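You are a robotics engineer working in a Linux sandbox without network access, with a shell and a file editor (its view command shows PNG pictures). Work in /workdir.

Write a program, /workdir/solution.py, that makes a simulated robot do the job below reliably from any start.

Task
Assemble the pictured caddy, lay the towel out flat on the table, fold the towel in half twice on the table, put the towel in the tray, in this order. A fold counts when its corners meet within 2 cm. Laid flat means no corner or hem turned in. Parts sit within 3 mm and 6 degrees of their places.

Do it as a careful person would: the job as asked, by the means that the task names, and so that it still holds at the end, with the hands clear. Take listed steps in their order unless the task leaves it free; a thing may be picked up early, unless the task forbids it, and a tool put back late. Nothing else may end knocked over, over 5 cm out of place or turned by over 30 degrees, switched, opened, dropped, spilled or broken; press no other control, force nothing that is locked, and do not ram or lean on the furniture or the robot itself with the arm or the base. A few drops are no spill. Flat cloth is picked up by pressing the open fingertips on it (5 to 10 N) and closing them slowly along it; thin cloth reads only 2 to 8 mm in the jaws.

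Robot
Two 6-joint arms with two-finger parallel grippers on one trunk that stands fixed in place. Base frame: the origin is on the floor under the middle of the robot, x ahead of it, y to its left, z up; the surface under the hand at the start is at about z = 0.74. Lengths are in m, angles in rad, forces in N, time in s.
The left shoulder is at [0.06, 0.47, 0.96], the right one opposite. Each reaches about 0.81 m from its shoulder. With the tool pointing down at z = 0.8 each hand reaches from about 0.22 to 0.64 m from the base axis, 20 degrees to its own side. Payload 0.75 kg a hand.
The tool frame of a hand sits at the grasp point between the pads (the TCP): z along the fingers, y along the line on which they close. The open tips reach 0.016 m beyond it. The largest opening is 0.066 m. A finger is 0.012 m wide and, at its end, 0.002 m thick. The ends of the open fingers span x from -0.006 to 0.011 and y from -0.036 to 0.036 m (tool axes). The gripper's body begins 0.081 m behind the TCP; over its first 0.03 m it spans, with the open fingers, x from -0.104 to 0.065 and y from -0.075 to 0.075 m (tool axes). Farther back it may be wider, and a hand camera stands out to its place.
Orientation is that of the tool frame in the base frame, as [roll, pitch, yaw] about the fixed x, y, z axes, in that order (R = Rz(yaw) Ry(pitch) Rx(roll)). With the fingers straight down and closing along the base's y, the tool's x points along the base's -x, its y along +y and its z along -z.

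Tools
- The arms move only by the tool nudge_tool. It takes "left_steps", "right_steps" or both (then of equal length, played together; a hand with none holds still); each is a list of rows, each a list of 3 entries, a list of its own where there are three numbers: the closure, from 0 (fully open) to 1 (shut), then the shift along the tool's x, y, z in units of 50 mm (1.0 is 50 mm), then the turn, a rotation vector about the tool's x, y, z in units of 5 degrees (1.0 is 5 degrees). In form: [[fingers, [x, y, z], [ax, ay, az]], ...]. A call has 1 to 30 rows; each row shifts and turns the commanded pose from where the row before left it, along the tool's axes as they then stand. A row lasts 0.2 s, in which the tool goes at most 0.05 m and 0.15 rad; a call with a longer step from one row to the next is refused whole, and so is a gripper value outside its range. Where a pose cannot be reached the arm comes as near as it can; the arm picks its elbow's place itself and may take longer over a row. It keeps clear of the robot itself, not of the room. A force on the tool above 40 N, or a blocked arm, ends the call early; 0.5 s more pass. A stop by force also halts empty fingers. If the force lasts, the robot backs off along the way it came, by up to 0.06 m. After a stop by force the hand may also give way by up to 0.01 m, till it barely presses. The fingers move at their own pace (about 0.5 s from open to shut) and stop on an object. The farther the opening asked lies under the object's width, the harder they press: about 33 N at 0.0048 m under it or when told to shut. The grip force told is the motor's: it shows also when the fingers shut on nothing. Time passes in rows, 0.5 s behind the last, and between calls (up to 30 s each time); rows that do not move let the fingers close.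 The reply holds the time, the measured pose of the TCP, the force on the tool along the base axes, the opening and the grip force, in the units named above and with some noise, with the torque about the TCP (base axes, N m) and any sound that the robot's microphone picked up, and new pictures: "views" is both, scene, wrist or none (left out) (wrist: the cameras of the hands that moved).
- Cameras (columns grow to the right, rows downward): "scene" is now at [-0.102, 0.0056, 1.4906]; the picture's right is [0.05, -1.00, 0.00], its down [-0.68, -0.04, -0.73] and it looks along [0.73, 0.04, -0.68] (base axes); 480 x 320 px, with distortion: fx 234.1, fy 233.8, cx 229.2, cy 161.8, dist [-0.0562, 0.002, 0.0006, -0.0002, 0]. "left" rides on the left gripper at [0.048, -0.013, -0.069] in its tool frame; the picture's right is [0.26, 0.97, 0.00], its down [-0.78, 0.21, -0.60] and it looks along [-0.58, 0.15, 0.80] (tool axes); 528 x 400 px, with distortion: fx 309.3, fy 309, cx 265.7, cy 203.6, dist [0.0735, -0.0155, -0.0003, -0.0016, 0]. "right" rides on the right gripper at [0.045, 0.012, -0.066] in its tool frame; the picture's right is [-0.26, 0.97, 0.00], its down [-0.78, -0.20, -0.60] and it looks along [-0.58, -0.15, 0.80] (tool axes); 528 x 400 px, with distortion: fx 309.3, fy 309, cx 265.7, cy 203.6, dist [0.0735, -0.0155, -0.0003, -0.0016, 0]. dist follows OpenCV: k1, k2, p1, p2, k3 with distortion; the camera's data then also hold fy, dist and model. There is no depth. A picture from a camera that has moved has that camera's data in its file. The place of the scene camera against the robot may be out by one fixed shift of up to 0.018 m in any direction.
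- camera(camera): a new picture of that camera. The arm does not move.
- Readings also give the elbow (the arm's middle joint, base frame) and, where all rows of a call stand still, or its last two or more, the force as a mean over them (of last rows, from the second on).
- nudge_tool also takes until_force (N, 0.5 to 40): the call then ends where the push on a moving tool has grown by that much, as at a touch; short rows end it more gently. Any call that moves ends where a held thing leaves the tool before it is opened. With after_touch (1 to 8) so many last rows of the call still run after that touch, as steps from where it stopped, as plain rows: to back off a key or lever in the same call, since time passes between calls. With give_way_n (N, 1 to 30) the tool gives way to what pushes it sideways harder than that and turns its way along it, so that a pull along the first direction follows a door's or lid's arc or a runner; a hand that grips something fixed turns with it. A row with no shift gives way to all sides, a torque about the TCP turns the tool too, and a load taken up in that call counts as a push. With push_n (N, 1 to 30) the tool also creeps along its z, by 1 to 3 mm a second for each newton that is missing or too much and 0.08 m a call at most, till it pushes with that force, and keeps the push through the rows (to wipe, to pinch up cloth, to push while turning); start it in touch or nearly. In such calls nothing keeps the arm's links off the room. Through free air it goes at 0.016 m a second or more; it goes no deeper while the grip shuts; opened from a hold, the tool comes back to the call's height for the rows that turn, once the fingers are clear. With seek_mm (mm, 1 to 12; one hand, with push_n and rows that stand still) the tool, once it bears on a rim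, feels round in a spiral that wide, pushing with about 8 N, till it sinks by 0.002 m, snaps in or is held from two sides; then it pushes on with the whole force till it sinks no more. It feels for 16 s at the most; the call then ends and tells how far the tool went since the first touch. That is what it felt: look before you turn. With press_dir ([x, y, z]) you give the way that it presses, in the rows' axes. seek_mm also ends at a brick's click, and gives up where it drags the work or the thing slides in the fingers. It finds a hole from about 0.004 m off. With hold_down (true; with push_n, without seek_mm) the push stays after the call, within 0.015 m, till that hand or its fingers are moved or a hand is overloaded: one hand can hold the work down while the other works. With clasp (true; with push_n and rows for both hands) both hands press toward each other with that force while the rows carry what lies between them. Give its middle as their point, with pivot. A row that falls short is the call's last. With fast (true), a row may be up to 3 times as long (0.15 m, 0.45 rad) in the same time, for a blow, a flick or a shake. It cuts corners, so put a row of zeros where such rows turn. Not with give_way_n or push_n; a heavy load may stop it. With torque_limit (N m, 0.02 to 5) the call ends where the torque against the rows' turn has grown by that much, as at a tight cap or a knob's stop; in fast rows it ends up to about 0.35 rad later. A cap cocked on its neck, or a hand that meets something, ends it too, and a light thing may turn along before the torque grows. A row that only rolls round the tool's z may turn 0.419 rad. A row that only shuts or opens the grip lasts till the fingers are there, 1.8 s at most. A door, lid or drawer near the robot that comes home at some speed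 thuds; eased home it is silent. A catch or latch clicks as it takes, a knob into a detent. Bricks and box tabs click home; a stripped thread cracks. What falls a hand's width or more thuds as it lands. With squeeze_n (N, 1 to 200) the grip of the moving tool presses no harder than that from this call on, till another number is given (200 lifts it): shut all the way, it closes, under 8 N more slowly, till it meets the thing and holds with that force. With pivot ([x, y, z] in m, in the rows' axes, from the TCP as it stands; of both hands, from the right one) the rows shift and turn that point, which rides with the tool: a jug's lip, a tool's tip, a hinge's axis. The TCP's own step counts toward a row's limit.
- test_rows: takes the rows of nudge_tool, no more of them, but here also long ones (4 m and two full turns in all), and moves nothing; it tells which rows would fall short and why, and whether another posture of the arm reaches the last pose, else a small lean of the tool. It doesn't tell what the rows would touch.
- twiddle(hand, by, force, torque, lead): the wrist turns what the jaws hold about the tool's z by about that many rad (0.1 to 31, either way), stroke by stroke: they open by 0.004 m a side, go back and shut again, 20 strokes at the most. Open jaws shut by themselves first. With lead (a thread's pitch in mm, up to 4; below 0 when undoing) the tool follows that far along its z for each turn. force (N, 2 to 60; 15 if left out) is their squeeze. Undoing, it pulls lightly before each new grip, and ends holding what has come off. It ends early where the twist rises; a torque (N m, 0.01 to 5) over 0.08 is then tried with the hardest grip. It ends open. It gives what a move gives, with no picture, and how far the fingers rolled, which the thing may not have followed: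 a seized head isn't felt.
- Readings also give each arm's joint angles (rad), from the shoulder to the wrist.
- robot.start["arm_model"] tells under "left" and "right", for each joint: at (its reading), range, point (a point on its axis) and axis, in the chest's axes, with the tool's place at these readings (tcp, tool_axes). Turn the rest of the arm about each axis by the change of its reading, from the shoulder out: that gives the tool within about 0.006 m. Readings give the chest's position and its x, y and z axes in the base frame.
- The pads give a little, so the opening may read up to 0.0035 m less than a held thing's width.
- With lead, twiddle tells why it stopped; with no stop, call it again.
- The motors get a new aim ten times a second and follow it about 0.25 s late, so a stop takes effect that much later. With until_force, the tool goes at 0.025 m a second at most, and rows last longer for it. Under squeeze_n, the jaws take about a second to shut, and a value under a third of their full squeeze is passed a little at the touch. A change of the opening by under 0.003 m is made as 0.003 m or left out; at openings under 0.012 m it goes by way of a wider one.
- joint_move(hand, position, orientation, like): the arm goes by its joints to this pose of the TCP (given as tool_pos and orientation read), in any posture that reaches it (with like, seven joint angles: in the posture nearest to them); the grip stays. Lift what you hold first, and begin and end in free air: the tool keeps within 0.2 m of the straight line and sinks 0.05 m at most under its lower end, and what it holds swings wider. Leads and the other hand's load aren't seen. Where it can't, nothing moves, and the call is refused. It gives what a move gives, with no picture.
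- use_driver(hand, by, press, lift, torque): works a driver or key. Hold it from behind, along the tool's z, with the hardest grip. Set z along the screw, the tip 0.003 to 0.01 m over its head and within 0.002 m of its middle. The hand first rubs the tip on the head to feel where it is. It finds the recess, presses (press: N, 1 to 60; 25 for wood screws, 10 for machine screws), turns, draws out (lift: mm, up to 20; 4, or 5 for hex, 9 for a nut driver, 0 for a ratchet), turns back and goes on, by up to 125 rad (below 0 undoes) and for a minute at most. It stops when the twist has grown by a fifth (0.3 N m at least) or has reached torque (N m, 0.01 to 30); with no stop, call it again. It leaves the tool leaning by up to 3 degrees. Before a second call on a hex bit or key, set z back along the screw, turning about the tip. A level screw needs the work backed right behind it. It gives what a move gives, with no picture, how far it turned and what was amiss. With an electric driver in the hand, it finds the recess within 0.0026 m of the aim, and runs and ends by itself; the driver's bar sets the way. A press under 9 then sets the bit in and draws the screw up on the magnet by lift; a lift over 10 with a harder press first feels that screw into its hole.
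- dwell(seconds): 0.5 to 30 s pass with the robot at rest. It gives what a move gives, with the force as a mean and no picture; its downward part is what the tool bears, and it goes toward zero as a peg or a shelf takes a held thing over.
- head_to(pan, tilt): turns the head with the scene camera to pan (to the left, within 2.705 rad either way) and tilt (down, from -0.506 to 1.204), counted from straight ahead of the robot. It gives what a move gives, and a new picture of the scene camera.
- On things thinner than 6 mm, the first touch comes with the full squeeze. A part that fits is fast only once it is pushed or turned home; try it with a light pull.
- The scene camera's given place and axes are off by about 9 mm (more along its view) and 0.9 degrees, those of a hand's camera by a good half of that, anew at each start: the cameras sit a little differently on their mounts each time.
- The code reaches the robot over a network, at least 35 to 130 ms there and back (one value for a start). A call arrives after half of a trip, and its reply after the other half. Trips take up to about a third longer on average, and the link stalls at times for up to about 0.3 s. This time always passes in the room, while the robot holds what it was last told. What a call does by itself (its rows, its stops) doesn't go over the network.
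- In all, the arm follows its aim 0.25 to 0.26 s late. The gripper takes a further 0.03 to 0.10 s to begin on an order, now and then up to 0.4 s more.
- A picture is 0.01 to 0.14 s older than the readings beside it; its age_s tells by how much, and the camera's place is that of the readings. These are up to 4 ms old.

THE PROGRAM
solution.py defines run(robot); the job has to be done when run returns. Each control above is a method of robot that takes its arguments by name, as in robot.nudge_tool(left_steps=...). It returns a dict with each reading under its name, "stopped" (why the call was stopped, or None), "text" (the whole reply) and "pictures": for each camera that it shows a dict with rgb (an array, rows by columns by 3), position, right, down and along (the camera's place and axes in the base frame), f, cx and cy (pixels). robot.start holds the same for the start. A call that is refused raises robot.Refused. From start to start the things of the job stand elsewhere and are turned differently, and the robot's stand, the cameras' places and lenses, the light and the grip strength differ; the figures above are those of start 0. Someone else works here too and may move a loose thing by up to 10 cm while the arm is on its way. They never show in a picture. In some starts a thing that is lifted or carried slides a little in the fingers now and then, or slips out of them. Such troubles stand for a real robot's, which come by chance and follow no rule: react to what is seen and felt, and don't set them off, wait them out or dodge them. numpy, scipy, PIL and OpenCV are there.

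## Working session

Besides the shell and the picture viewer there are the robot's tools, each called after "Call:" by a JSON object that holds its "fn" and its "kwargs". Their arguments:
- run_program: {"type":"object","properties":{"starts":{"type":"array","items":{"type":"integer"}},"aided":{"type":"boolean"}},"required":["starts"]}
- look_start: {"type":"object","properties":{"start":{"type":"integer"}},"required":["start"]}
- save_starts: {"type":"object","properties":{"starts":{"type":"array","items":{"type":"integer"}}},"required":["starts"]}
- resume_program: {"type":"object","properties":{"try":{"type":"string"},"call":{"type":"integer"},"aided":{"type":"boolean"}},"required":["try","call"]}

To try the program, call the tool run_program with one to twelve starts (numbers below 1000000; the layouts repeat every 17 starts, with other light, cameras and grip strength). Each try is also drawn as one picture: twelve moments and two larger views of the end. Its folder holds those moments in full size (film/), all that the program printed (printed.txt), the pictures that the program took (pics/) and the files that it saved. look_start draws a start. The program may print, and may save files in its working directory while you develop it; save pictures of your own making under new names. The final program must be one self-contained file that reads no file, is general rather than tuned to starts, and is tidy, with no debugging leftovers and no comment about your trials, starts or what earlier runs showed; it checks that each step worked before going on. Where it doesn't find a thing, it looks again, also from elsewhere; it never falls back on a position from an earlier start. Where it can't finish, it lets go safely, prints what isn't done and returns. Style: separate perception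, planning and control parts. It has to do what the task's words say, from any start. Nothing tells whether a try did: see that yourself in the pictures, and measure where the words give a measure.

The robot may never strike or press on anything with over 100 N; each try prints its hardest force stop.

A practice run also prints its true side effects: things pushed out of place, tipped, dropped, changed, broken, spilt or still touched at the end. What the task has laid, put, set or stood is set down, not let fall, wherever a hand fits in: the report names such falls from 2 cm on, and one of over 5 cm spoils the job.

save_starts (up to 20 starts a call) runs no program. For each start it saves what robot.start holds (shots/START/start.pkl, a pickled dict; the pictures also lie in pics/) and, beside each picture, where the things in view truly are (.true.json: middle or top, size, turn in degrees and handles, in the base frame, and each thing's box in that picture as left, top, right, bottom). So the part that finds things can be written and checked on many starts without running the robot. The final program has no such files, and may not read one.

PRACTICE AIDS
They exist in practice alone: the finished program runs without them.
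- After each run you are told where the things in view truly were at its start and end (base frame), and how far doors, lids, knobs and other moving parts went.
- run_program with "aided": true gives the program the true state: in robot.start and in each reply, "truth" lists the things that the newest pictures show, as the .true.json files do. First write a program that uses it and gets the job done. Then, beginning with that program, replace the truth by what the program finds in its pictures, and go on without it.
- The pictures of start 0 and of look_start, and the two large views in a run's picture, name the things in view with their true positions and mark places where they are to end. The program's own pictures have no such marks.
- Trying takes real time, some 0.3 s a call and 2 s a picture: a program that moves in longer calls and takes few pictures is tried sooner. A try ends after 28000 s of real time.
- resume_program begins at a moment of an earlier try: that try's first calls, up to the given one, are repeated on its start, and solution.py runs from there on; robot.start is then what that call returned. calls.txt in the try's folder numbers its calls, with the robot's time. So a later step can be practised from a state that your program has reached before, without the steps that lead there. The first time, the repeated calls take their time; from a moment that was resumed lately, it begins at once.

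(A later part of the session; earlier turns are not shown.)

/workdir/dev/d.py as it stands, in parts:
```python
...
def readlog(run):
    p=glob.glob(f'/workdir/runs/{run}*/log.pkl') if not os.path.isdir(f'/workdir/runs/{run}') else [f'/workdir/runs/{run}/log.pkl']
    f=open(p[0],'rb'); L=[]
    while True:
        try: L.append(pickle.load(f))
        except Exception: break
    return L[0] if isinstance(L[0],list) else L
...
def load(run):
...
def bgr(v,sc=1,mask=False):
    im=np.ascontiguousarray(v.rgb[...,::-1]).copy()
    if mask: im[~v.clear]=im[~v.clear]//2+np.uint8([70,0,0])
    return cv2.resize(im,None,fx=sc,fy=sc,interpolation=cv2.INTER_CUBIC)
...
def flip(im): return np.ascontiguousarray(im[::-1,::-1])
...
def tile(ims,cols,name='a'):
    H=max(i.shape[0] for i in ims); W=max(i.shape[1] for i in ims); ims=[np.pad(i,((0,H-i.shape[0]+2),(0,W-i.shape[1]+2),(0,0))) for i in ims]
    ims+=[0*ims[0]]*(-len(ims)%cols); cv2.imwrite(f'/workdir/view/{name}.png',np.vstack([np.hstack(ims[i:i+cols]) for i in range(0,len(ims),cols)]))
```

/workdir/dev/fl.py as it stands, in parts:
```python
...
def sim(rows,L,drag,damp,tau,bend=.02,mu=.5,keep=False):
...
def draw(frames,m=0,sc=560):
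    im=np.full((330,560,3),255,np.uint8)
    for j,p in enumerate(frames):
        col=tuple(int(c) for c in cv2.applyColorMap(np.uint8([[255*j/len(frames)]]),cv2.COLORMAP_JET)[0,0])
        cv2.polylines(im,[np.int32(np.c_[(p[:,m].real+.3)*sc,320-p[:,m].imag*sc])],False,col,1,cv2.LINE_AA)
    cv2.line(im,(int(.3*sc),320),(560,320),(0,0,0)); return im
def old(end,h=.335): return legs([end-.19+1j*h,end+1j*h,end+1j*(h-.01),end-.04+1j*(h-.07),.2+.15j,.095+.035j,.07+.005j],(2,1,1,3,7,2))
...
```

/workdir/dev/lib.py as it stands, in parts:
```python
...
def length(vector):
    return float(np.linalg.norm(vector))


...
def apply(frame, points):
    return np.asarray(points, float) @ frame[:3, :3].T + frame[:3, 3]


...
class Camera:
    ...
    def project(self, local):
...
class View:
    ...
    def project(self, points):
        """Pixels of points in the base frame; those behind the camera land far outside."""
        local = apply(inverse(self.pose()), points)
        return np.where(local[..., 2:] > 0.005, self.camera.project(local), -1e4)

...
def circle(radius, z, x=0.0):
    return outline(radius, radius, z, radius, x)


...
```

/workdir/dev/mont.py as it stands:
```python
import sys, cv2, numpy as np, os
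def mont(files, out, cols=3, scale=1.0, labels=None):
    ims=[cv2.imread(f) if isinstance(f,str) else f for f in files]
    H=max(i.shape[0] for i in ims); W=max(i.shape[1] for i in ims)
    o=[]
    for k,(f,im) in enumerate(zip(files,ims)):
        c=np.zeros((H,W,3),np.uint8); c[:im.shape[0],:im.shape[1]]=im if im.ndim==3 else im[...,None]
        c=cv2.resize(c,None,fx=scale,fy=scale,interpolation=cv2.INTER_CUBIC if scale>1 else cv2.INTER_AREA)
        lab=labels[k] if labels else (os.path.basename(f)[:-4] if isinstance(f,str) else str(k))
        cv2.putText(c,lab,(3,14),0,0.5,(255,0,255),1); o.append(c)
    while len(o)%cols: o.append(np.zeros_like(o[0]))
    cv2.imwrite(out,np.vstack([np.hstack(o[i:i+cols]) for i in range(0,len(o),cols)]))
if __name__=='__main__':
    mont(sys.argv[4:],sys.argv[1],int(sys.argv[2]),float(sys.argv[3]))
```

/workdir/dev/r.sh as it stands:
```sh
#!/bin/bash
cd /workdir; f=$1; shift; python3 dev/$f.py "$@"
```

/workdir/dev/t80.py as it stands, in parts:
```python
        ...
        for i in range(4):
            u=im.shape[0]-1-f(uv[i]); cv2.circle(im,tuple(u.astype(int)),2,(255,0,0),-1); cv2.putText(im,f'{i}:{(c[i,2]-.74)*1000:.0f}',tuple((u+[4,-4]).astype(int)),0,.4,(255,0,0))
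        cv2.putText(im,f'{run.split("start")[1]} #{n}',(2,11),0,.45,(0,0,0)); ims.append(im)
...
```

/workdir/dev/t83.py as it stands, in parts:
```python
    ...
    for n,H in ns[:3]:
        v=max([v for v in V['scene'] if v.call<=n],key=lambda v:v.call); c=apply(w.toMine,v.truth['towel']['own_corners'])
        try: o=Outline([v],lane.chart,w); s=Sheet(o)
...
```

View /workdir/view/a.png

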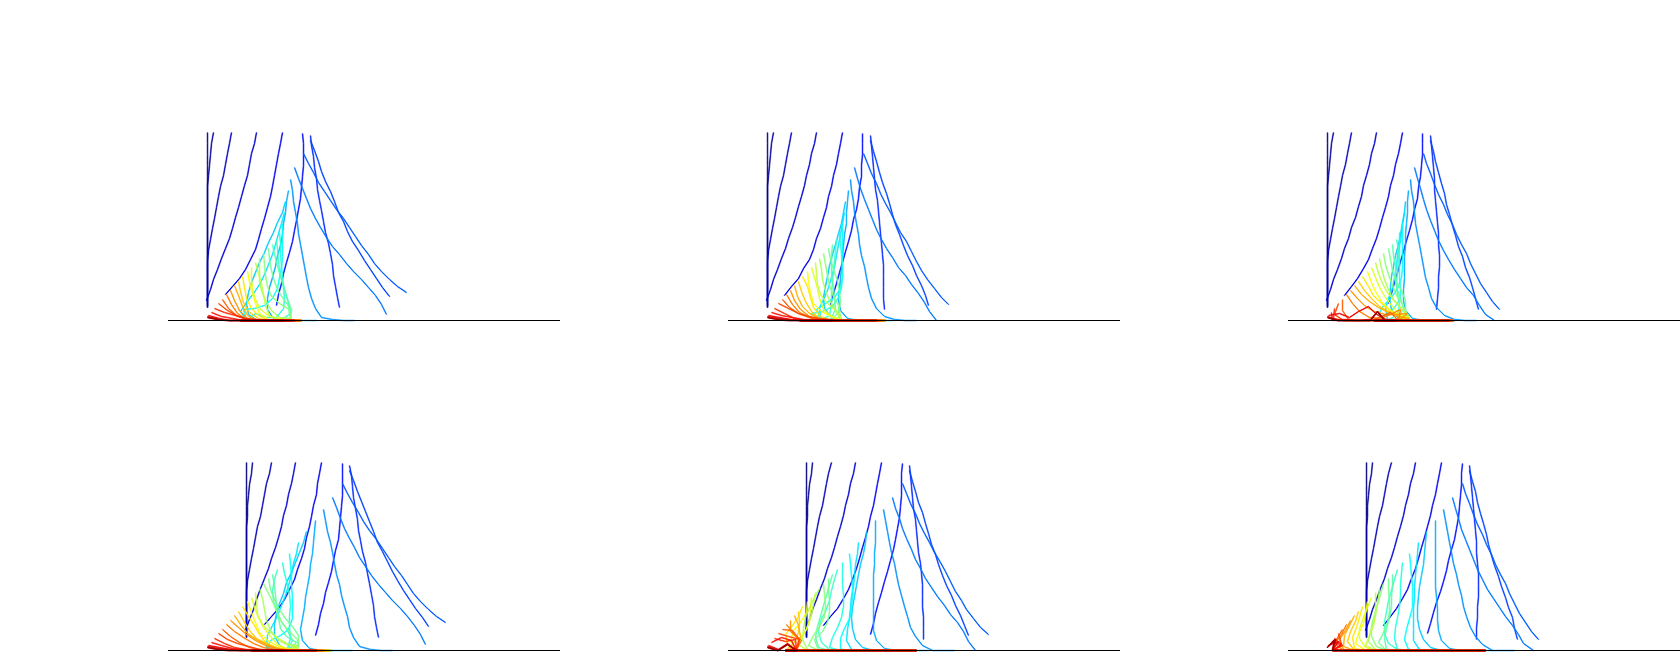

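```bash
cd /workdir && cat > dev/fl2.py <<'E'
from fl import *
rng=np.random.default_rng(int(sys.argv[3])); R=int(sys.argv[1]); VM=float(sys.argv[2])
C=[(0,.3,.06,.5),(0,.3,.11,.5),(3,0,.06,.8),(3,.3,.11,.4),(0,2,.08,.8),(1.5,.5,.08,.3),(6,.5,.09,.6)]
def build(P):
    z=np.clip(P[:,0].real,0.0,.32)+1j*np.clip(P[:,0].imag,.335,.37); rows=[z]
    for k in range(1,R+1):
        d=P[:,k]; d=d*np.minimum(1,VM/(abs(d)+1e-9)); z=z+d; h=np.clip(z.imag,.06,.40); z=np.clip(z.real,-.02,np.interp(h,[.05,.1,.34,.4],[.29,.32,.32,.305]))+1j*h; rows.append(z)
    rows+=list(np.linspace(z,np.full_like(z,.09+.03j),6)[1:])+[0*z+.07+.005j]
    return np.array(rows).T
def score(rows,keep=False):
    M=len(rows); c=np.repeat(np.array(C),M,0); r,F=sim(np.tile(rows,(len(C),1)),.312,c[:,0],c[:,1],c[:,2],mu=np.float32(c[:,3]),keep=keep); return r.reshape(len(C),M),F
m=np.array([.1+.34j]+[0]*(R-4)+[.11,.11-.02j,-.1j,-.1j]); 
if R>5: m[0]=.22+.34j; m[R-5:R-3]=-.08
s=np.full((2,R+1),.04)
for g in range(22):
    P=m+s[0]*rng.normal(size=(160,R+1))+1j*s[1]*rng.normal(size=(160,R+1)); rows=build(P); r,_=score(rows); f=.5*r.min(0)+.5*r.mean(0)
    e=np.argsort(-f)[:20]; E=np.c_[rows[e,0],np.diff(rows[e,:R+1])]; m=E.mean(0); s=np.maximum(.6*s+.4*1.2*np.array([E.real.std(0),E.imag.std(0)]),.008)
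rows=build(m[None]); r,F=score(rows,True); print(R,VM,np.round(rows[0,:R+1],3),np.round(r.T*1000))
cv2.imwrite(f'/workdir/view/f{R}_{VM}.png',np.hstack([draw(F,k) for k in (0,3,6)]))
E
cd dev; time ( (python3 fl2.py 4 .13 0; python3 fl2.py 5 .10 0) & (python3 fl2.py 7 .13 0;  python3 fl2.py 7 .10 0); wait); python3 -c "
import cv2,numpy as np
cv2.imwrite('/workdir/view/a.png',np.vstack([cv2.imread('/workdir/view/f%s.png'%n) for n in ('4_0.13','5_0.1','7_0.13','7_0.1')]))"
```

```text
4 0.13 [0.204+0.346j 0.317+0.327j 0.308+0.376j 0.29 +0.289j 0.291+0.17j ] [[67. 31. 46. 12. 21. 40.  5.]]
7 0.13 [0.305+0.354j 0.257+0.368j 0.185+0.365j 0.263+0.363j 0.311+0.35j
 0.304+0.376j 0.29 +0.287j 0.302+0.167j] [[89. 58. 45. 22. 30. 50. 11.]]
5 0.1 [0.225+0.346j 0.316+0.345j 0.319+0.32j  0.31 +0.32j  0.308+0.249j
 0.271+0.175j] [[ 28.   9.  13.   4.   4.  13. -20.]]
7 0.1 [0.304+0.351j 0.263+0.376j 0.224+0.38j  0.288+0.376j 0.314+0.327j
 0.303+0.347j 0.294+0.274j 0.301+0.186j] [[ 57.  28.  27.  10.   5.  28. -28.]]
real	0m53.176s
user	1m33.206s
sys	0m3.286s
```

View /workdir/view/a.png

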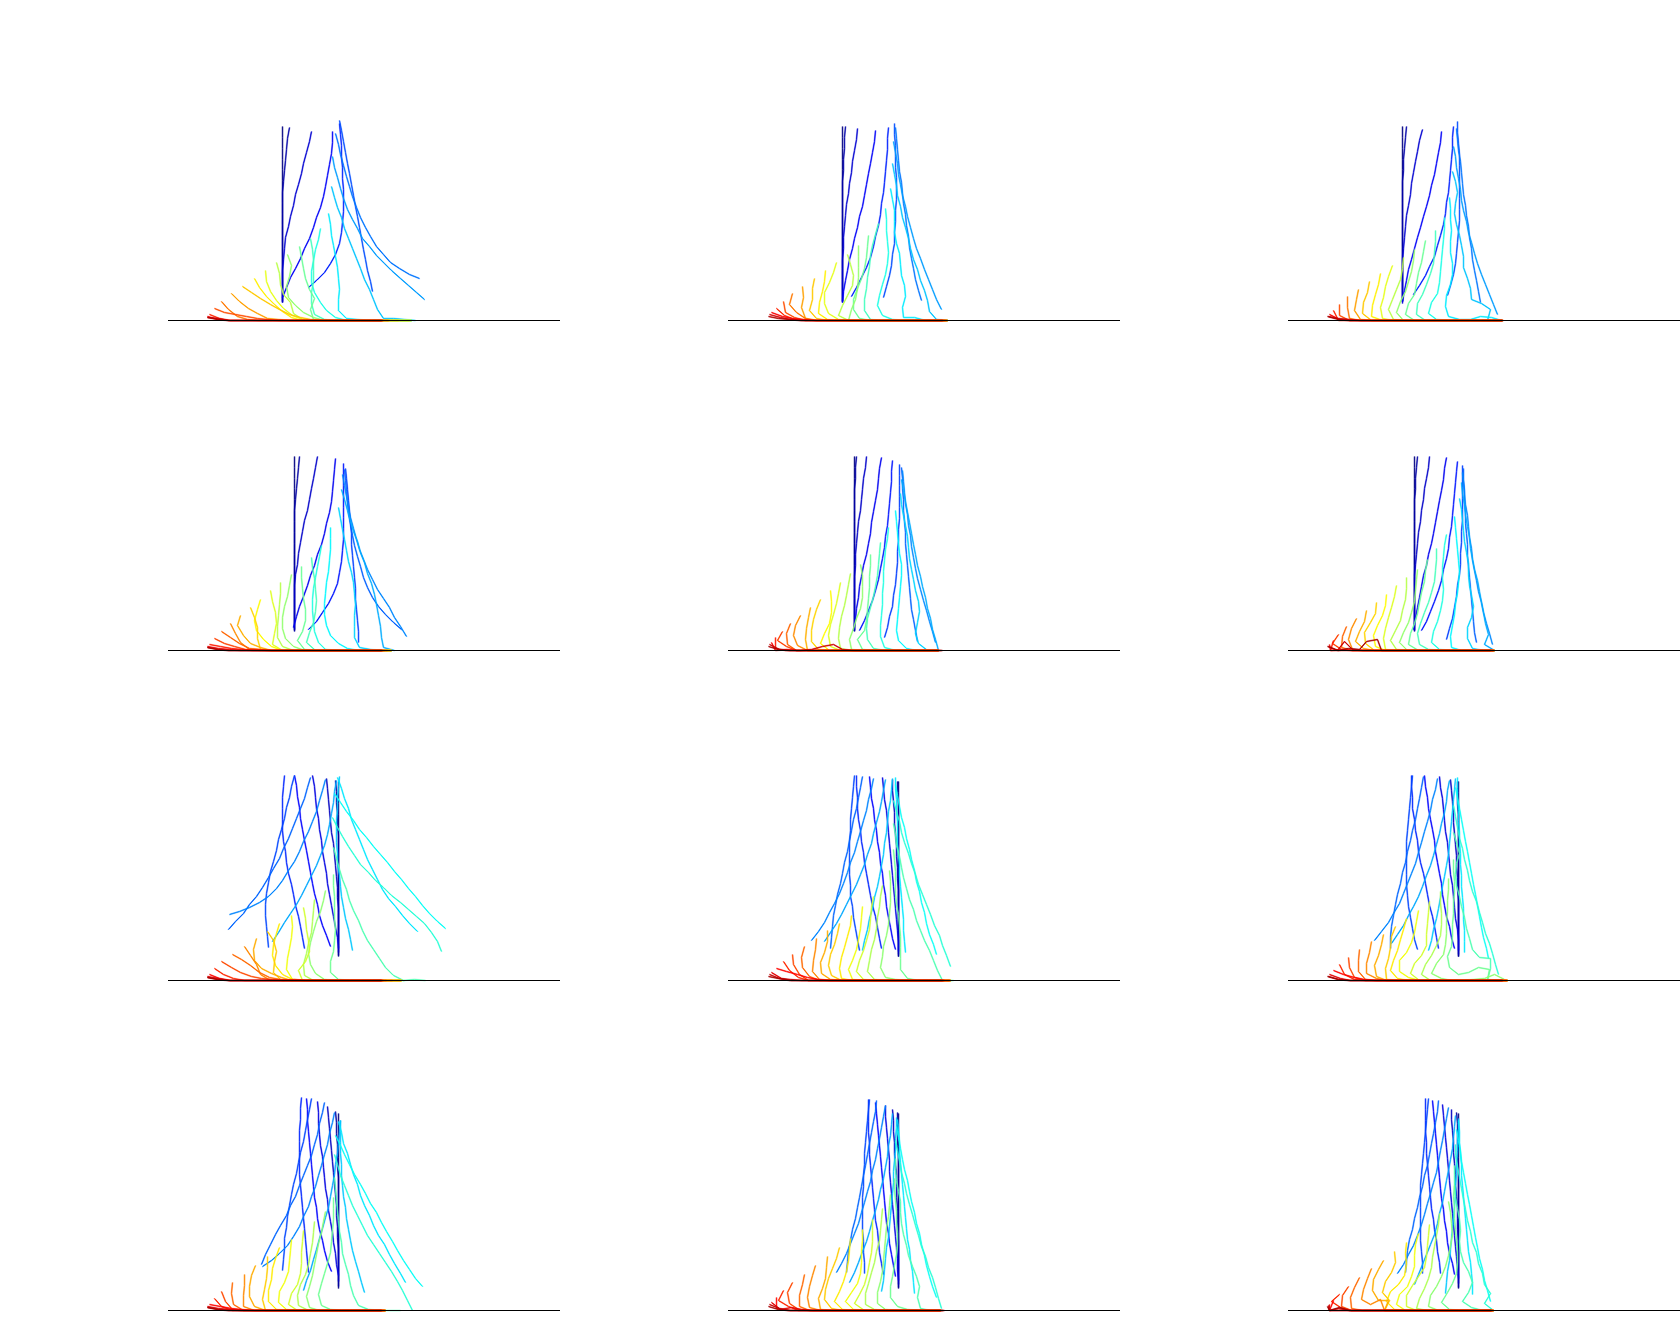

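```bash
cd /workdir/dev && cat > fl3.py <<'E'
from fl import *
import itertools
C=[(0,.3,.06,.5),(0,.3,.11,.5),(3,0,.06,.8),(3,.3,.11,.4),(0,2,.08,.8),(1.5,.5,.08,.3),(6,.5,.09,.6),(1.5,.3,.125,.6)]
E=.325; H=.34; K=[]; rows=[]
for s0,s1,s2,z2,z3,d4,d5,b in itertools.product((0,.06),(.06,.1,.13),(.1,.13),(0,-.02),(.03,0,-.04,-.08),(.08,.125),(.08,.12),(0,.02)):
    z=[E-s0-s1-s2+1j*H,E-s1-s2+1j*H,E-s2+1j*H,E+1j*(H+z2)]; z+=[z[-1]+1j*z3]; z+=[z[-1]-b-1j*d4]; z+=[z[-1]-b-1j*d5]
    if z[-1].imag<.07: continue
    z+=list(np.linspace(z[-1],.09+.03j,7)[1:])+[.07+.005j]; rows.append(z); K.append((s0,s1,s2,z2,z3,d4,d5,b))
rows=np.array(rows); M=len(rows); c=np.repeat(np.array(C),M,0); r,_=sim(np.tile(rows,(len(C),1)),.312,c[:,0],c[:,1],c[:,2],mu=np.float32(c[:,3])); r=r.reshape(len(C),M)
f=.5*r.min(0)+.5*r.mean(0)
for i in np.argsort(-f)[:14]: print(K[i],np.round(r[:,i]*1000))
r,_=sim(np.array([old(.33)]*len(C)),.312,*np.array(C).T[:3],mu=np.float32(np.array(C)[:,3])); print('old',np.round(r*1000))
E
time python3 fl3.py; cat > t85.py <<'E'
from d import *
for run in ['051_start0','051_start1','051_start3','051_start16','051_start15']:
    L=readlog(run); t0=0
    for i,(n,k,r) in enumerate(L[1:],1):
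        if k.get('fast'): print(run,i,len(k['left_steps']),round(r['t']-t0-.5,2),r['left_grip_width'],r['right_grip_width'],r['stopped'],[round(length(s[1])*50) for s in k['right_steps'][4:]],[round(length(s[2])*5) for s in k['right_steps'][4:]])
        t0=r.get('t',t0)
E
cd ..; dev/r.sh t85 | head -12; grep -h 'stop #' runs/051_start{15,6,3,1}/notes.txt | cut -c1-100 | grep -v 'held thing' | head -30; grep -B12 'RETRY # 279' runs/051_start3/notes.txt | cut -c1-200
```

```text
(0, 0.13, 0.13, 0, 0.03, 0.08, 0.12, 0) [117.  87.  83.  55.  77.  84.  39.  57.]
(0.06, 0.13, 0.13, 0, 0.03, 0.125, 0.08, 0.02) [107.  90.  88.  52.  80.  83.  36.  53.]
(0, 0.1, 0.13, 0, 0.03, 0.08, 0.12, 0) [114.  82.  81.  51.  72.  81.  37.  52.]
(0.06, 0.1, 0.13, 0, 0.03, 0.125, 0.08, 0.02) [101.  72.  83.  47.  72.  77.  36.  46.]
(0, 0.06, 0.13, 0, 0.03, 0.08, 0.12, 0) [109.  75.  79.  46.  64.  77.  36.  45.]
(0, 0.13, 0.1, 0, 0.03, 0.08, 0.12, 0) [101.  73.  56.  45.  63.  71.  40.  46.]
(0.06, 0.13, 0.13, -0.02, 0.03, 0.08, 0.12, 0.02) [94. 72. 76. 49. 72. 74. 36. 49.]
(0.06, 0.13, 0.13, -0.02, 0.03, 0.08, 0.08, 0) [100.  74.  80.  49.  74.  77.  33.  49.]
(0, 0.1, 0.1, 0, 0.03, 0.08, 0.12, 0) [96. 66. 67. 40. 57. 67. 43. 40.]
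(0.06, 0.13, 0.13, 0, 0.03, 0.08, 0.12, 0) [92. 65. 72. 45. 68. 69. 34. 43.]
(0.06, 0.13, 0.13, -0.02, 0.03, 0.08, 0.12, 0) [107.  81.  84.  53.  79.  83.  23.  53.]
(0.06, 0.1, 0.13, -0.02, 0.03, 0.08, 0.12, 0.02) [88. 65. 72. 44. 65. 69. 33. 42.]
(0.06, 0.13, 0.1, 0, 0.03, 0.125, 0.08, 0.02) [96. 76. 77. 45. 68. 73. 28. 43.]
(0.06, 0.1, 0.13, -0.02, 0.03, 0.08, 0.08, 0) [94. 67. 75. 44. 66. 72. 30. 42.]
old [-117.  -60.  -17.  -22.   49.  -53.  -39.  -24.]
051_start0 163 14 3.3 0.0016 0.0018 None [98, 94, 20, 65, 56, 50, 43, 0, 0, 8] [15, 17, 3, 14, 10, 9, 8, 0, 0, 1]
051_start0 280 10 2.5 0.0035 0.003 None [83, 48, 48, 0, 0, 7] [2, 1, 1, 0, 0, 1]
051_start1 72 14 2.9 0.002 0.0012 None [94, 89, 11, 50, 55, 69, 41, 0, 0, 9] [18, 21, 3, 17, 10, 11, 8, 0, 0, 1]
051_start1 125 14 3.0 0.002 0.0016 None [94, 89, 20, 50, 61, 48, 49, 0, 0, 9] [18, 20, 3, 17, 10, 9, 9, 0, 0, 1]
051_start1 147 14 3.0 0.002 0.0016 None [90, 89, 11, 50, 55, 69, 41, 0, 0, 9] [19, 21, 3, 17, 10, 11, 8, 0, 0, 1]
051_start1 184 14 3.1 0.0016 0.002 None [97, 89, 11, 50, 55, 69, 41, 0, 0, 9] [18, 21, 3, 17, 10, 11, 8, 0, 0, 1]
051_start1 337 14 2.9 0.002 0.0016 None [98, 89, 11, 50, 55, 69, 41, 0, 0, 9] [18, 21, 3, 17, 10, 11, 8, 0, 0, 1]
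051_start1 357 14 3.0 0.0016 0.002 None [97, 89, 11, 50, 55, 69, 41, 0, 0, 9] [18, 21, 3, 17, 10, 11, 8, 0, 0, 1]
051_start1 406 14 3.0 0.002 0.0016 None [90, 89, 20, 50, 59, 50, 49, 0, 0, 9] [19, 20, 3, 17, 10, 9, 9, 0, 0, 1]
051_start1 444 14 3.0 0.0016 0.002 None [92, 89, 20, 50, 48, 69, 41, 0, 0, 9] [19, 20, 3, 17, 9, 11, 8, 0, 0, 1]
051_start3 272 14 3.1 0.0018 0.0024 None [98, 95, 20, 54, 48, 69, 41, 0, 0, 9] [19, 20, 3, 16, 9, 11, 8, 0, 0, 1]
051_start16 119 14 3.0 0.0017 0.0015 None [99, 91, 20, 70, 48, 42, 49, 0, 0, 8] [15, 18, 3, 15, 9, 8, 9, 0, 0, 1]
  stop # 61 stopped in row 13 (left hand): the force on the tool changed by as muc
  stop # 79 stopped in row 3 (left hand): the force on the tool changed by as much
  stop # 89 stopped in row 2 (left hand): the force on the tool passed its limit a
  stop # 98 stopped in row 3 (left hand): the force on the tool changed by as much
  stop # 114 stopped in row 3 (left hand): the force on the tool changed by as much
  stop # 126 stopped in row 2 (left hand): the force on the tool passed its limit a
  stop # 135 stopped in row 3 (left hand): the force on the tool changed by as much
  stop # 147 stopped in row 2 (left hand): the force on the tool passed its limit a
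  stop # 156 stopped in row 3 (left hand): the force on the tool changed by as much
  stop # 171 stopped in row 2 (left hand): the force on the tool passed its limit a
  stop # 204 stopped in row 3 (left hand): the force on the tool changed by as much
  stop # 247 stopped in row 3 (left hand): the force on the tool changed by as much
  stop # 263 stopped in row 7 (left hand): the force on the tool changed by as much
  stop # 273 stopped in row 2 (left hand): the force on the tool passed its limit a
  stop # 282 stopped in row 3 (left hand): the force on the tool changed by as much
  stop # 294 stopped in row 2 (left hand): the force on the tool passed its limit a
  stop # 303 stopped in row 3 (left hand): the force on the tool changed by as much
  stop # 315 stopped in row 1 (left hand): the force on the tool passed its limit a
  stop # 324 stopped in row 3 (left hand): the force on the tool changed by as much
  stop # 336 stopped in row 2 (left hand): the force on the tool passed its limit a
  stop # 345 stopped in row 3 (left hand): the force on the tool changed by as much
  stop # 360 stopped in row 1 (left hand): the force on the tool passed its limit a
  stop # 407 stopped in row 3 (left hand): the force on the tool changed by as much
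  stop # 417 stopped in row 2 (left hand): the force on the tool passed its limit a
  stop # 426 stopped in row 3 (left hand): the force on the tool changed by as much
  stop # 436 stopped in row 2 (left hand): the force on the tool passed its limit a
  stop # 445 stopped in row 3 (left hand): the force on the tool changed by as much
  stop # 457 stopped in row 2 (left hand): the force on the tool passed its limit a
  stop # 466 stopped in row 3 (left hand): the force on the tool changed by as much
  stop # 479 stopped in row 2 (left hand): the force on the tool passed its limit a
MOVE turn 383
survey # 260 t 650 [[485, 551, 34], [343, 568, 14], [323, 103, 5], [473, 140, 9]] open 0.66 top 0.774
  sheet [479, 228, 420, 228] yaw -2 flaw 23 blunt [5, 5, 7, 5] ang [108, 95, 85, 102] area 0.71
  hem 468 wav 6 [108, 95] True area 0.71
  hem 468 wav 6 [108, 95] True area 0.71
  pinch # 267 l [38, -6] at [352, 556] ax -2 lean 3 w 0.0018 c 1 [-1, 7, 24] []
  pinch # 268 r [38, -6] at [331, 113] ax 178 lean 20 w 0.0059 c 2 [-2, -9, 6] []
  hang [432, 441] [-2.0, -2.0, -4.0]
  before wipe # 274 t 685 [[607, 586, 10], [312, 557, 29], [317, 116, 15], [613, 114, 7]] open 0.96 top 0.769
   tips [[313, 551, 5], [315, 120, 5]]
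MOVE fling 432
survey # 279 t 701 [[564, 5, 43], [319, -121, 38], [370, -482, 23], [505, -369, 9]] open 0.56 top 0.787
RETRY # 279 the towel is not where it was seen <- lay_flat __init__ corner tip_toward
real	0m4.662s
user	0m4.213s
sys	0m0.544s
```

```bash
cd /workdir && cat > dev/t86.py <<'E'
from d import *
for d in sorted(glob.glob(f'/workdir/runs/{sys.argv[1]}_*')):
    run=d.split('/')[-1]; L=readlog(run); c=0
    for i,(n,k,r) in enumerate(L[1:],1):
        s=r.get('stopped') or ''
        if 'limit' in s or 'blocked' in s or 'short' in s:
            c+=1
            if c>3: continue
            side='left' if 'left hand' in s else 'right'; st=k.get(side+'_steps',[]); pr=next(x[2] for x in L[i-1::-1] if side+'_tool_pos' in x[2])
            print(run[9:],i,s[11:40],len(st),'from',np.array(pr[side+'_tool_pos']),'at',np.array(r[side+'_tool_pos']),'F',r[side+'_ft_force'],'q',np.round(r[side+'_joint angles'],2),'w',r[side+'_grip_width'],'until' in str(k.keys()))
E
dev/r.sh t86 051; sed -n 200,253p src/40_control.py; cat src/50_task.py src/60_run.py
```

```text
0 152 row 3 (left hand): the force  4 from [0.278 0.413 0.756] at [0.275 0.413 0.757] F [0.1, 0.7, 4.6] q [ 0.41  0.23  0.    2.6  -0.51  0.35 -0.65] w 0.005 False
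1 101 row 3 (right hand): the force 4 from [0.314 0.067 0.763] at [0.309 0.067 0.762] F [-2.8, -6.4, 2.8] q [ 1.16  1.02  0.    0.91 -0.06  1.09 -0.41] w 0.0152 False
1 325 row 3 (left hand): the force  4 from [0.332 0.491 0.756] at [0.327 0.491 0.756] F [-0.5, -0.6, 5.1] q [ 0.06  0.3   0.    2.44 -0.47  0.43 -1.01] w 0.0097 False
1 384 row 11 (right hand): the forc 12 from [0.314 0.015 0.863] at [0.314 0.062 0.763] F [-1.6, -2.9, 2.1] q [ 1.14  1.01  0.    0.93 -0.06  1.09 -0.48] w 0.0304 False
10 164 row 1 (right hand): the force 4 from [0.331 0.091 0.762] at [0.328 0.092 0.762] F [-3.5, -4.7, 0.5] q [ 1.11  1.02  0.    0.94  0.06  0.89 -0.32] w 0.0318 False
10 194 row 1 (left hand): the force  4 from [0.324 0.46  0.758] at [0.321 0.459 0.757] F [-0.3, -2.2, 4.8] q [ 0.13  0.28  0.    2.45 -0.27  0.42 -1.07] w 0.0283 False
15 89 row 2 (left hand): the force  4 from [0.344 0.354 0.757] at [0.342 0.354 0.758] F [1.1, -0.2, 1.8] q [ 0.43  0.34  0.    2.34 -0.16  0.4  -1.14] w 0.0173 False
15 126 row 2 (left hand): the force  4 from [0.285 0.321 0.757] at [0.283 0.321 0.757] F [1.9, -1.1, 5.8] q [ 0.67  0.29  0.    2.43 -0.26  0.41 -0.75] w 0.0274 False
15 147 row 2 (left hand): the force  4 from [0.294 0.321 0.757] at [0.29  0.321 0.757] F [1.0, -0.2, 5.1] q [ 0.65  0.3   0.    2.41 -0.26  0.43 -0.71] w 0.0265 False
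16 63 row 4 (right hand): the force 4 from [ 0.398 -0.106  0.755] at [ 0.386 -0.107  0.754] F [-1.5, -1.3, 2.4] q [ 0.87  0.76  0.    1.48 -0.09  0.9  -0.76] w 0.0001 False
2 274 row 2 (left hand): the force  4 from [0.305 0.44  0.756] at [0.302 0.441 0.757] F [-0.3, -1.8, 7.3] q [ 0.29  0.26  0.    2.54 -0.6   0.37 -0.79] w 0.0192 False
22 297 row 2 (left hand): the force  4 from [0.33  0.321 0.758] at [0.327 0.322 0.758] F [1.1, -1.5, 3.0] q [ 0.5   0.34  0.    2.33  0.02  0.42 -1.42] w 0.0238 False
26 67 row 3 (left hand): the force  4 from [0.325 0.416 0.757] at [0.322 0.415 0.757] F [7.7, -0.6, 4.6] q [ 0.29  0.29  0.    2.44 -0.29  0.41 -0.86] w 0.0054 False
26 84 row 2 (left hand): the force  4 from [0.292 0.494 0.757] at [0.287 0.494 0.756] F [-2.0, -0.8, 6.6] q [ 0.11  0.25  0.    2.59 -0.71  0.38 -0.76] w 0.0208 False
26 202 row 5 (left hand): the force  13 from [0.303 0.277 0.759] at [0.299 0.277 0.758] F [0.9, 1.8, -0.8] q [ 0.8   0.34  0.    2.34 -0.46  0.41 -0.3 ] w 0.0205 False
3 64 row 2 (left hand): the force  4 from [0.282 0.516 0.756] at [0.278 0.515 0.756] F [-0.9, -1.6, 8.3] q [-0.03  0.24  0.    2.59 -0.55  0.37 -0.82] w 0.0185 False
3 221 row 1 (right hand): the force 4 from [0.307 0.147 0.763] at [0.303 0.147 0.763] F [-4.8, -9.5, 1.6] q [ 1.09  1.1   0.    0.85  0.54  0.78 -0.99] w 0.0297 False
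6 54 row 2 (left hand): the force  4 from [0.289 0.441 0.758] at [0.284 0.442 0.758] F [0.9, 0.8, 4.3] q [ 0.32  0.24  0.    2.59 -0.62  0.38 -0.73] w 0.0183 False
6 130 row 24 (left hand): the force 28 from [0.347 0.406 0.758] at [0.705 0.239 0.758] F [1.5, -1.3, -0.8] q [ 0.35  1.14  0.    0.77 -0.03  0.67 -0.24] w 0.0 False
6 419 row 24 (left hand): the force 28 from [0.351 0.396 0.758] at [0.703 0.236 0.759] F [10.1, -4.3, -1.1] q [ 0.35  1.16  0.    0.74 -0.03  0.71 -0.24] w 0.0 False
8 134 row 2 (left hand): the force  4 from [0.284 0.509 0.758] at [0.278 0.509 0.758] F [-4.7, -0.4, 8.8] q [ 0.06  0.24  0.    2.61 -0.75  0.39 -0.73] w 0.016 False
8 439 row 2 (left hand): the force  4 from [0.298 0.453 0.758] at [0.293 0.453 0.758] F [-1.3, 1.6, 1.4] q [ 0.21  0.25  0.    2.54 -0.41  0.41 -0.82] w 0.0116 False
            reply = getattr(self.robot, tool)(**arguments)
        except self.robot.Refused as refusal:
            raise Failure(f"{tool} was refused: {refusal}") from refusal
        self.reading.update(reply)
        return reply

    def look(self):
        return View(self.camera, self.call("camera", camera="scene")["pictures"]["scene"])

    def aim_head(self):
        self.camera = Camera(self.call("head_to", pan=0.0, tilt=0.85)["pictures"]["scene"])

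    def grip(self, arms, opening, rows, **options):
        """Opens or shuts the fingers evenly over some rows, while the arms keep still."""
        steps = {}
        for arm in arms:
            openings = np.linspace(max(arm.opening, arm.width), opening, rows + 1)[1:].clip(0, OPENING)
            steps[f"{arm.side}_steps"] = [[1 - float(each) / OPENING, [0, 0, 0], [0, 0, 0]] for each in openings]
            arm.opening = opening
        if self.call("nudge_tool", **steps, **options)["stopped"]:
            self.call("nudge_tool", **{side: own[-1:] for side, own in steps.items()}, **options)
            for arm in arms:
                arm.command, arm.press = None, 0.0

    def play(self, *motions, look=False, **options):
        """Runs the motions of one or both arms together; with `look`, returns their views."""
        count = max(len(motion.steps) for motion in motions)
        tracks = []
        for motion in motions:
            if motion.arm.command is None:
                motion.arm.take_over()
            commands = motion.wait(count + 1 - len(motion.steps)).commands()
            tracks.append(commands[:-1] + commands[-2:-1] * 2 + commands[-1:])
        rows = {motion.arm: [] for motion in motions}
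        for aims in zip(*tracks):
            starts = [arm.command for arm in rows]
            gaps = np.array([separation(start, aim) for start, (aim, _) in zip(starts, aims)])
            parts = max(1, int(np.ceil((gaps / [0.049, 0.147]).max() / (3 if options.get("fast") else 1))))
            for part in range(1, parts + 1):
                for arm, start, (aim, opening) in zip(rows, starts, aims):
                    rows[arm].append(arm.row(blend(start, aim, part / parts), opening))
        for motion in motions:
            _, motion.arm.opening, motion.arm.press = motion.steps[-1]
        total = len(rows[motions[0].arm])
        for first in range(0, total, 30):
            steps = {f"{arm.side}_steps": own[first:first + 30] for arm, own in rows.items()}
            if look and first + 30 >= total:
                options["views"] = "wrist"
            reply = self.call("nudge_tool", **steps, **options)
            if reply["stopped"] or "out of reach" in reply["text"]:
                for arm in rows:
                    arm.command, arm.press = None, 0.0
                raise Stopped(f"a move ended early: {reply['stopped'] or 'it fell short'}")
        return [arm.view(reply["pictures"][arm.side]) for arm in rows] if look else None
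# ======================================================================================
# The task: getting to know the robot and the table
# ======================================================================================

def own_places(body, places):
    """Places on the table as seen from a body that stands on it."""
    return (places[..., :2] - body.place[:2]) @ rot_z(body.yaw)[:2, :2]


class Workplace:
    """What is known about the table, and the means to learn it."""

    def __init__(self, rig):
        self.rig = rig
        self.tray = self.near_edge = self.left_edge = self.leaflet = None
        rig.left.model.floor = rig.right.model.floor = self.floor

    def rest(self, *arms, **changes):
        away = [arm for arm in arms if np.abs(arm.joints - resting_posture(arm.side)).max() > 0.1]
        if away:
            self.rig.play(*[arm.plan().swing(resting_posture(arm.side), 0.3, **changes) for arm in away])

    def covers(self, places):
        """Whether these places lie within the table's edges."""
        near, left = (own_places(edge, places)[..., 0] for edge in (self.near_edge, self.left_edge))
        return (near < -0.004) & (left < -0.007)

    def bare(self, places, margin=0.004):
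        """Whether these places lie on the table, and by a margin beside the tray."""
        return self.covers(places) & ~self.in_tray(places, -margin)

    def in_tray(self, places, margin=0.0):
        return (np.abs(own_places(self.tray, places)) < TRAY_SIZE[:2] / 2 - margin).all(-1)

    def floor(self, places):
        """The heights that are safely above the table and the tray."""
        return TABLE + (TRAY_SIZE[2] + 0.004 if self.in_tray(places, -0.05).any() else 0.012)

    def follow_tray(self, view):
        """Finds the tray anew if a view shows that it has been moved."""
        with contextlib.suppress(Failure):
            tray = spot_tray([view])
            fit([view], [tray], [8, 5, 3, 2])
            if tray.support > 0.6 and (length(tray.place - self.tray.place) > 0.02 or abs(wrap(tray.yaw - self.tray.yaw)) > 0.08):
                self.tray = tray

    def survey(self, arm, targets, low, high, count):
        postures = survey_postures(arm.model, arm.camera.pose(), targets, low, high, count)
        views = [self.rig.play(arm.plan().swing(q), look=True)[0] for q in shortest_tour(arm.joints, postures)]
        self.rest(arm)
        return views

    def calibrate(self):
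        """Learns the errors of both arms and all cameras, and where the fixed things stand."""
        self.rig.aim_head()
        for count in (9, 11, 13):
            with contextlib.suppress(Failure):
                return self.try_calibration(count)
        raise Failure("the tray and the table's edges were not found")

    def try_calibration(self, count):
        """Fits the fingers, the tray and the table's edges to so many views of each hand."""
        rig, fingers = self.rig, []
        models = rig.left.model, rig.right.model
        unknowns = [unknown for model in models for unknown in model.unknowns]
        for unknown in unknowns + [rig.camera.mount]:
            unknown.value[:] = 0
        for arm in (rig.left, rig.right):
            view = arm.look()
            fingers += [Finger(view, 1), Finger(view, -1)]
            fit([view], fingers[-2:], [40, 30, 20, 12, 6, 4, 3], calibrate=[arm.model.mount])
        self.rest(rig.left, rig.right)
        overview = rig.look()
        self.tray = tray = spot_tray([overview])
        near, left = spot_table_edges([overview])
        middle, corner = tray.place, np.array([near.place[0] + 0.05, left.place[1] - 0.05, TABLE])
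        views = self.survey(rig.left, [middle + [0, 0.03, 0], corner, middle + [-0.08, 0.08, 0]],
                            (0.22, middle[1] + 0.05, 0.99), (0.6, 0.45, 1.2), count)
        views += self.survey(rig.right, [middle, middle + [-0.08, -0.25, 0], middle + [-0.05, -0.12, 0]],
                             (0.25, middle[1] - 0.45, 0.99), (0.6, middle[1] + 0.05, 1.2), count)
        fit(views, [tray], [48, 40, 28], calibrate=[u for model in models for u in (model.offsets, model.stand)])
        fit(views, [tray] + fingers, [18, 10, 6], calibrate=unknowns)
        fit(views, [near, left], [36, 24, 16])
        fit(views, [tray, near, left] + fingers, [14, 9, 6, 4, 3, 2, 2], calibrate=unknowns)
        landmarks = [body.fixed() for body in (tray, near, left)]
        scan([overview], landmarks, rig.camera.mount, 20)
        fit([overview], landmarks, [3, 2, 2], calibrate=[rig.camera.mount])
        self.landmarks = landmarks
        if min(body.support for body in (tray, near, left)) < 0.65 or min(body.support for body in landmarks) < 0.45:
            raise Failure("the views do not agree")
        self.near_edge, self.left_edge, self.leaflet = near, left, spot_leaflet(overview)
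# ======================================================================================
# The whole job
# ======================================================================================

def put_towel_away(place):
    """Lays the towel flat, folds it and puts it in the tray; starts over if it comes undone."""
    spreading, folding = Spreading(place), Folding(place)
    for attempt in range(ATTEMPTS):
        outline = spreading.lay_flat(anew=attempt > 0)
        try:
            return folding.stow(folding.fold_twice(outline))
        except Failure as failure:
            report(failure)
            folding.let_go()
    raise Failure("the towel could not be folded and put in the tray")


def run(robot):
    place = Workplace(Rig(robot))
    try:
        place.calibrate()
        Assembly(place).assemble()
        put_towel_away(place)
    except Failure as failure:
        print("not done:", failure)
    else:
        print("done")
```

```bash
cd /workdir && for s in 0 8 26 2; do echo "== $s"; awk '/DONE turn_strip/{p=1} p{print} /^END|RETRY.*stow|RETRY.*advance/{p=0}' runs/051_start$s/notes.txt | grep -v 'hem \|closeup\|stop #\|sheet' | cut -c1-200 | head -26; done; dev/r.sh t80 051 fold_strip 4 2.1; cp view/a.png view/b.png; cat > dev/t87.py <<'E'
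# t87.py run:call:side ...: hand pictures around the fingers, with the true corners
from d import *
ims=[]; R={}
for a in sys.argv[2:]:
    run,n,side=a.split(':'); run=run.replace('_','_start'); rig,V,T=R[run]=R.get(run) or load(run)
    v=max([v for v in V[{'l':'left','r':'right','s':'scene'}[side]] if v.call<=int(n)],key=lambda v:v.call)
    c=apply(rig.w.toMine,v.truth['towel']['own_corners']); uv=v.project(c); im=bgr(v)
    if side!='s': im=flip(im); uv=[527,399]-uv
    for i in range(4):
        if abs(uv[i]).max()<2000: cv2.circle(im,tuple(uv[i].astype(int)),2,(255,0,0),-1); cv2.putText(im,f'{i}:{(c[i,2]-.74)*1000:.0f}',tuple((uv[i]+[4,-4]).astype(int)),0,.4,(255,0,0))
    im=im[20:340,60:470].copy(); cv2.putText(im,f'{a} #{v.call}',(2,11),0,.45,(0,0,0)); ims.append(im)
tile(ims,int(sys.argv[1]))
E
```

```text
== 0
DONE turn_strip # 213 t 490 {'10': [15, 19], '32': [5, 5]} 0.5
  pinch # 221 l [32, -6] at [290, 223] ax 171 lean 6 w 0.0026 c 1 [15, -136, 3] []
  pinch # 222 r [32, -6] at [315, 103] ax -171 lean 32 w 0.0024 c 1 [-11, -18, 3] [[-5, -27, 8]]
  far # 229 [[504, 267], [512, 105]] guess [[496, 247], [496, 84]] true [[381, 79], [282, 270], [508, 104], [509, 108]]
  far # 235 [[492, 267], [510, 105]] guess [[496, 232], [496, 69]] true [[383, 65], [289, 250], [506, 105], [507, 109]]
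  far # 241 [[467, 261], [492, 101]] guess [[496, 217], [496, 54]] true [[381, 49], [288, 230], [489, 100], [490, 105]]
  before wipe # 243 t 537 [[463, 96, 14], [332, 251, 24], [490, 98, 1], [492, 103, 2]] open 0.26 top 0.768
   tips [[446, 242, 13], [464, 125, 13]]
survey # 248 t 550 [[489, 102, 5], [331, 252, 22], [490, 97, 1], [492, 102, 1]] open 0.26 top 0.768
DONE fold_strip # 248 t 550 {'20': [5, 6], '30': [3, 5], '32': [5, 5]} 0.26
survey # 266 t 598 [[306, 2, 6], [469, 157, 21], [303, 2, 1], [308, 0, 1]] open 0.26 top 0.766
DONE turn_packet # 266 t 598 {'20': [3, 6], '30': [3, 6], '32': [5, 5]} 0.26
  tray at [468, -197, 740] -0.11 goal [468, -197, 740]
  pinch # 275 l [40, -6] at [304, 225] ax 3 lean 9 w 0.004 c 1 [153, -63, 7] []
  pinch # 276 r [40, -6] at [314, 24] ax 12 lean 15 w 0.0043 c 2 [2, -12, -3] [[3, -19, 12], [-1, -16, -7]]
  before wipe # 282 t 633 [[581, -148, 35], [364, -211, 5], [579, -150, 22], [586, -150, 30]] open 0.21 top 0.793
   tips [[364, -127, 22], [567, -146, 21]]
tray # 286 t 648 [[587, -125, 5], [364, -211, 6], [579, -132, 17], [589, -133, 15]] open 0.25 top 0.78
TRAY # 286 t 648 {'20': [11, 16], '30': [8, 13], '32': [10, 10]} 0.25
  local [[111, 85, 5], [-102, -25, 6], [103, 77, 17], [114, 77, 15]]
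survey # 292 t 662 [[587, -125, 5], [364, -211, 6], [579, -132, 17], [589, -133, 15]] open 0.25 top 0.78
  tray at [468, -197, 740] -0.11 goal [468, -197, 740]
survey # 293 t 662 [[587, -125, 5], [364, -211, 6], [579, -132, 17], [589, -133, 15]] open 0.25 top 0.78
END # 293 t 662 {'20': [11, 16], '30': [8, 13], '32': [10, 10]} 0.25
== 8
DONE turn_strip # 193 t 463 {'10': [27, 28], '32': [8, 17]} 0.48
  pinch # 203 l [32, -6] at [304, 198] ax 177 lean 8 w 0.0024 c 0 [-2, -144, -12] []
  pinch # 204 r [32, -6] at [317, 60] ax -174 lean 29 w 0.0017 c 1 [-2, -4, 12] [[-13, -1, -9]]
  far # 211 [[544, 221], [546, 41]] guess [[520, 222], [520, 42]] true [[276, 187], [398, 60], [533, 48], [534, 55]]
  before wipe # 213 t 496 [[378, 198, 9], [516, 63, 24], [535, 47, 7], [535, 53, 1]] open 0.26 top 0.786
   tips [[520, 207, 15], [518, 67, 13]]
survey # 218 t 508 [[377, 197, 7], [532, 55, 9], [535, 47, 8], [535, 52, 1]] open 0.26 top 0.785
DONE fold_strip # 218 t 508 {'21': [9, 9], '31': [4, 9], '32': [5, 9]} 0.26
survey # 235 t 555 [[473, 229, 15], [298, 74, 9], [291, 70, 8], [296, 70, 1]] open 0.25 top 0.782
RETRY # 235 the towel does not lie as it should <- put_towel_away fold_twice advance
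== 26
DONE turn_strip # 158 t 367 {'10': [2, 10], '32': [0, 5]} 0.51
  pinch # 165 l [32, -6] at [286, 202] ax 173 lean 6 w 0.0027 c 1 [19, -147, 0] []
  pinch # 166 r [32, -6] at [308, 73] ax -170 lean 32 w 0.0024 c 0 [6, -20, -4] [[1, -21, 10]]
  far # 173 [[533, 238], [540, 69]] guess [[514, 223], [515, 53]] true [[388, 52], [397, 53], [535, 72], [535, 72]]
  before wipe # 175 t 395 [[500, 79, 7], [506, 71, 14], [539, 75, 7], [539, 73, 1]] open 0.26 top 0.767
   tips [[511, 216, 15], [515, 91, 10]]
survey # 180 t 407 [[519, 73, 19], [540, 76, 21], [539, 71, 3], [538, 70, 1]] open 0.26 top 0.764
DONE fold_strip # 180 t 407 {'10': [21, 21], '20': [20, 26], '21': [5, 19], '30': [19, 26], '31': [6, 21], '32': [1, 2]} 0.26
survey # 198 t 458 [[303, 74, 14], [307, 54, 6], [301, 62, 3], [301, 63, 1]] open 0.26 top 0.762
DONE turn_packet # 198 t 458 {'10': [20, 22], '20': [12, 16], '21': [10, 10], '30': [11, 17], '31': [11, 12], '32': [1, 2]} 0.26
  tray at [455, -137, 740] 0.22 goal [455, -137, 740]
  pinch # 209 l [40, -6] at [307, 279] ax 2 lean 10 w 0.0038 c 0 [-3, -209, 19] []
  pinch # 210 r [40, -6] at [313, 77] ax 10 lean 17 w 0.0038 c 2 [-1, -9, 3] [[-2, -4, 19], [2, -19, 8], [-14, -10, -12]]
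  before wipe # 216 t 492 [[535, -62, 39], [551, -58, 29], [543, -61, 23], [385, -173, 5]] open 0.24 top 0.781
   tips [[334, -107, 20], [534, -63, 17]]
tray # 220 t 508 [[520, -4, 15], [552, -38, 5], [548, -51, 13], [385, -173, 5]] open 0.29 top 0.781
TRAY # 220 t 508 {'10': [47, 48], '20': [55, 55], '21': [14, 16]} 0.29
  local [[92, 116, 15], [116, 76, 5], [109, 64, 13], [-76, -19, 5]]
survey # 226 t 521 [[520, -4, 15], [552, -38, 5], [548, -51, 13], [385, -173, 5]] open 0.29 top 0.781
  tray at [455, -137, 740] 0.22 goal [455, -137, 740]
survey # 227 t 521 [[520, -4, 15], [552, -38, 5], [548, -51, 13], [385, -173, 5]] open 0.29 top 0.781
END # 227 t 521 {'10': [47, 48], '20': [55, 55], '21': [14, 16]} 0.29
== 2
DONE turn_strip # 311 t 794 {'10': [14, 15], '32': [19, 23]} 0.5
  pinch # 321 l [32, -6] at [295, 215] ax 167 lean 6 w 0.0027 c 2 [7, -137, -2] []
  pinch # 322 r [32, -6] at [304, 86] ax -175 lean 32 w 0.0027 c 2 [2, -11, -1] [[0, -16, 19]]
  far # 329 [[519, 235], [529, 65]] guess [[507, 234], [508, 64]] true [[522, 80], [519, 67], [389, 76], [390, 69]]
  before wipe # 331 t 828 [[525, 76, 14], [524, 67, 2], [500, 79, 13], [498, 68, 29]] open 0.27 top 0.771
   tips [[497, 210, 15], [502, 87, 13]]
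survey # 336 t 840 [[528, 75, 8], [524, 64, 1], [512, 68, 19], [524, 66, 5]] open 0.27 top 0.761
DONE fold_strip # 336 t 840 {'10': [12, 14], '20': [17, 21], '21': [13, 22], '30': [10, 10], '31': [2, 4], '32': [12, 19]} 0.27
survey # 352 t 887 [[311, 8, 7], [300, 10, 1], [304, 22, 19], [301, 11, 3]] open 0.25 top 0.761
DONE turn_packet # 352 t 887 {'10': [11, 13], '20': [16, 20], '21': [13, 22], '30': [10, 11], '31': [1, 2], '32': [11, 20]} 0.25
  tray at [423, -187, 740] 0.01 goal [423, -187, 740]
  pinch # 360 l [40, -6] at [306, 231] ax 2 lean 9 w 0.0027 c 2 [-7, -206, 22] []
  pinch # 361 r [40, -6] at [311, 30] ax 11 lean 9 w 0.003 c 3 [2, -10, -1] [[-2, -23, -5], [-13, -19, -10], [-5, -4, 25]]
  before wipe # 362 t 904 [[320, 9, 6], [309, 13, 1], [317, 28, 36], [324, 22, 10]] open 0.25 top 0.777
   tips [[324, 234, 14], [322, 31, 11]]
  pinch # 371 l [40, -6] at [319, 228] ax -5 lean 9 w 0.0033 c 3 [-20, -200, -2] []
  pinch # 372 r [40, -6] at [305, 28] ax 12 lean 9 w 0.0024 c 3 [1, -6, 1] [[-2, -21, -9], [-11, -15, -12], [-8, -6, 31]]
  before wipe # 373 t 920 [[314, 10, 4], [305, 16, 1], [308, 25, 44], [317, 25, 14]] open 0.24 top 0.784
   tips [[337, 225, 16], [316, 31, 13]]
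  pinch # 383 l [40, -6] at [326, 225] ax -10 lean 10 w 0.003 c 2 [-45, -195, 25] []
  pinch # 384 r [40, -6] at [296, 28] ax 16 lean 9 w 0.0018 c 3 [-9, -9, -10] [[4, -20, -6], [-3, -14, -10], [-9, -3, 28]]
  before wipe # 385 t 942 [[309, 12, 5], [302, 18, 1], [297, 28, 39], [297, 23, 1]] open 0.25 top 0.785
   tips [[343, 223, 14], [306, 31, 11]]
RETRY # 387 a side of the towel could not be pinched up <- stow put_in_tray take_side
```

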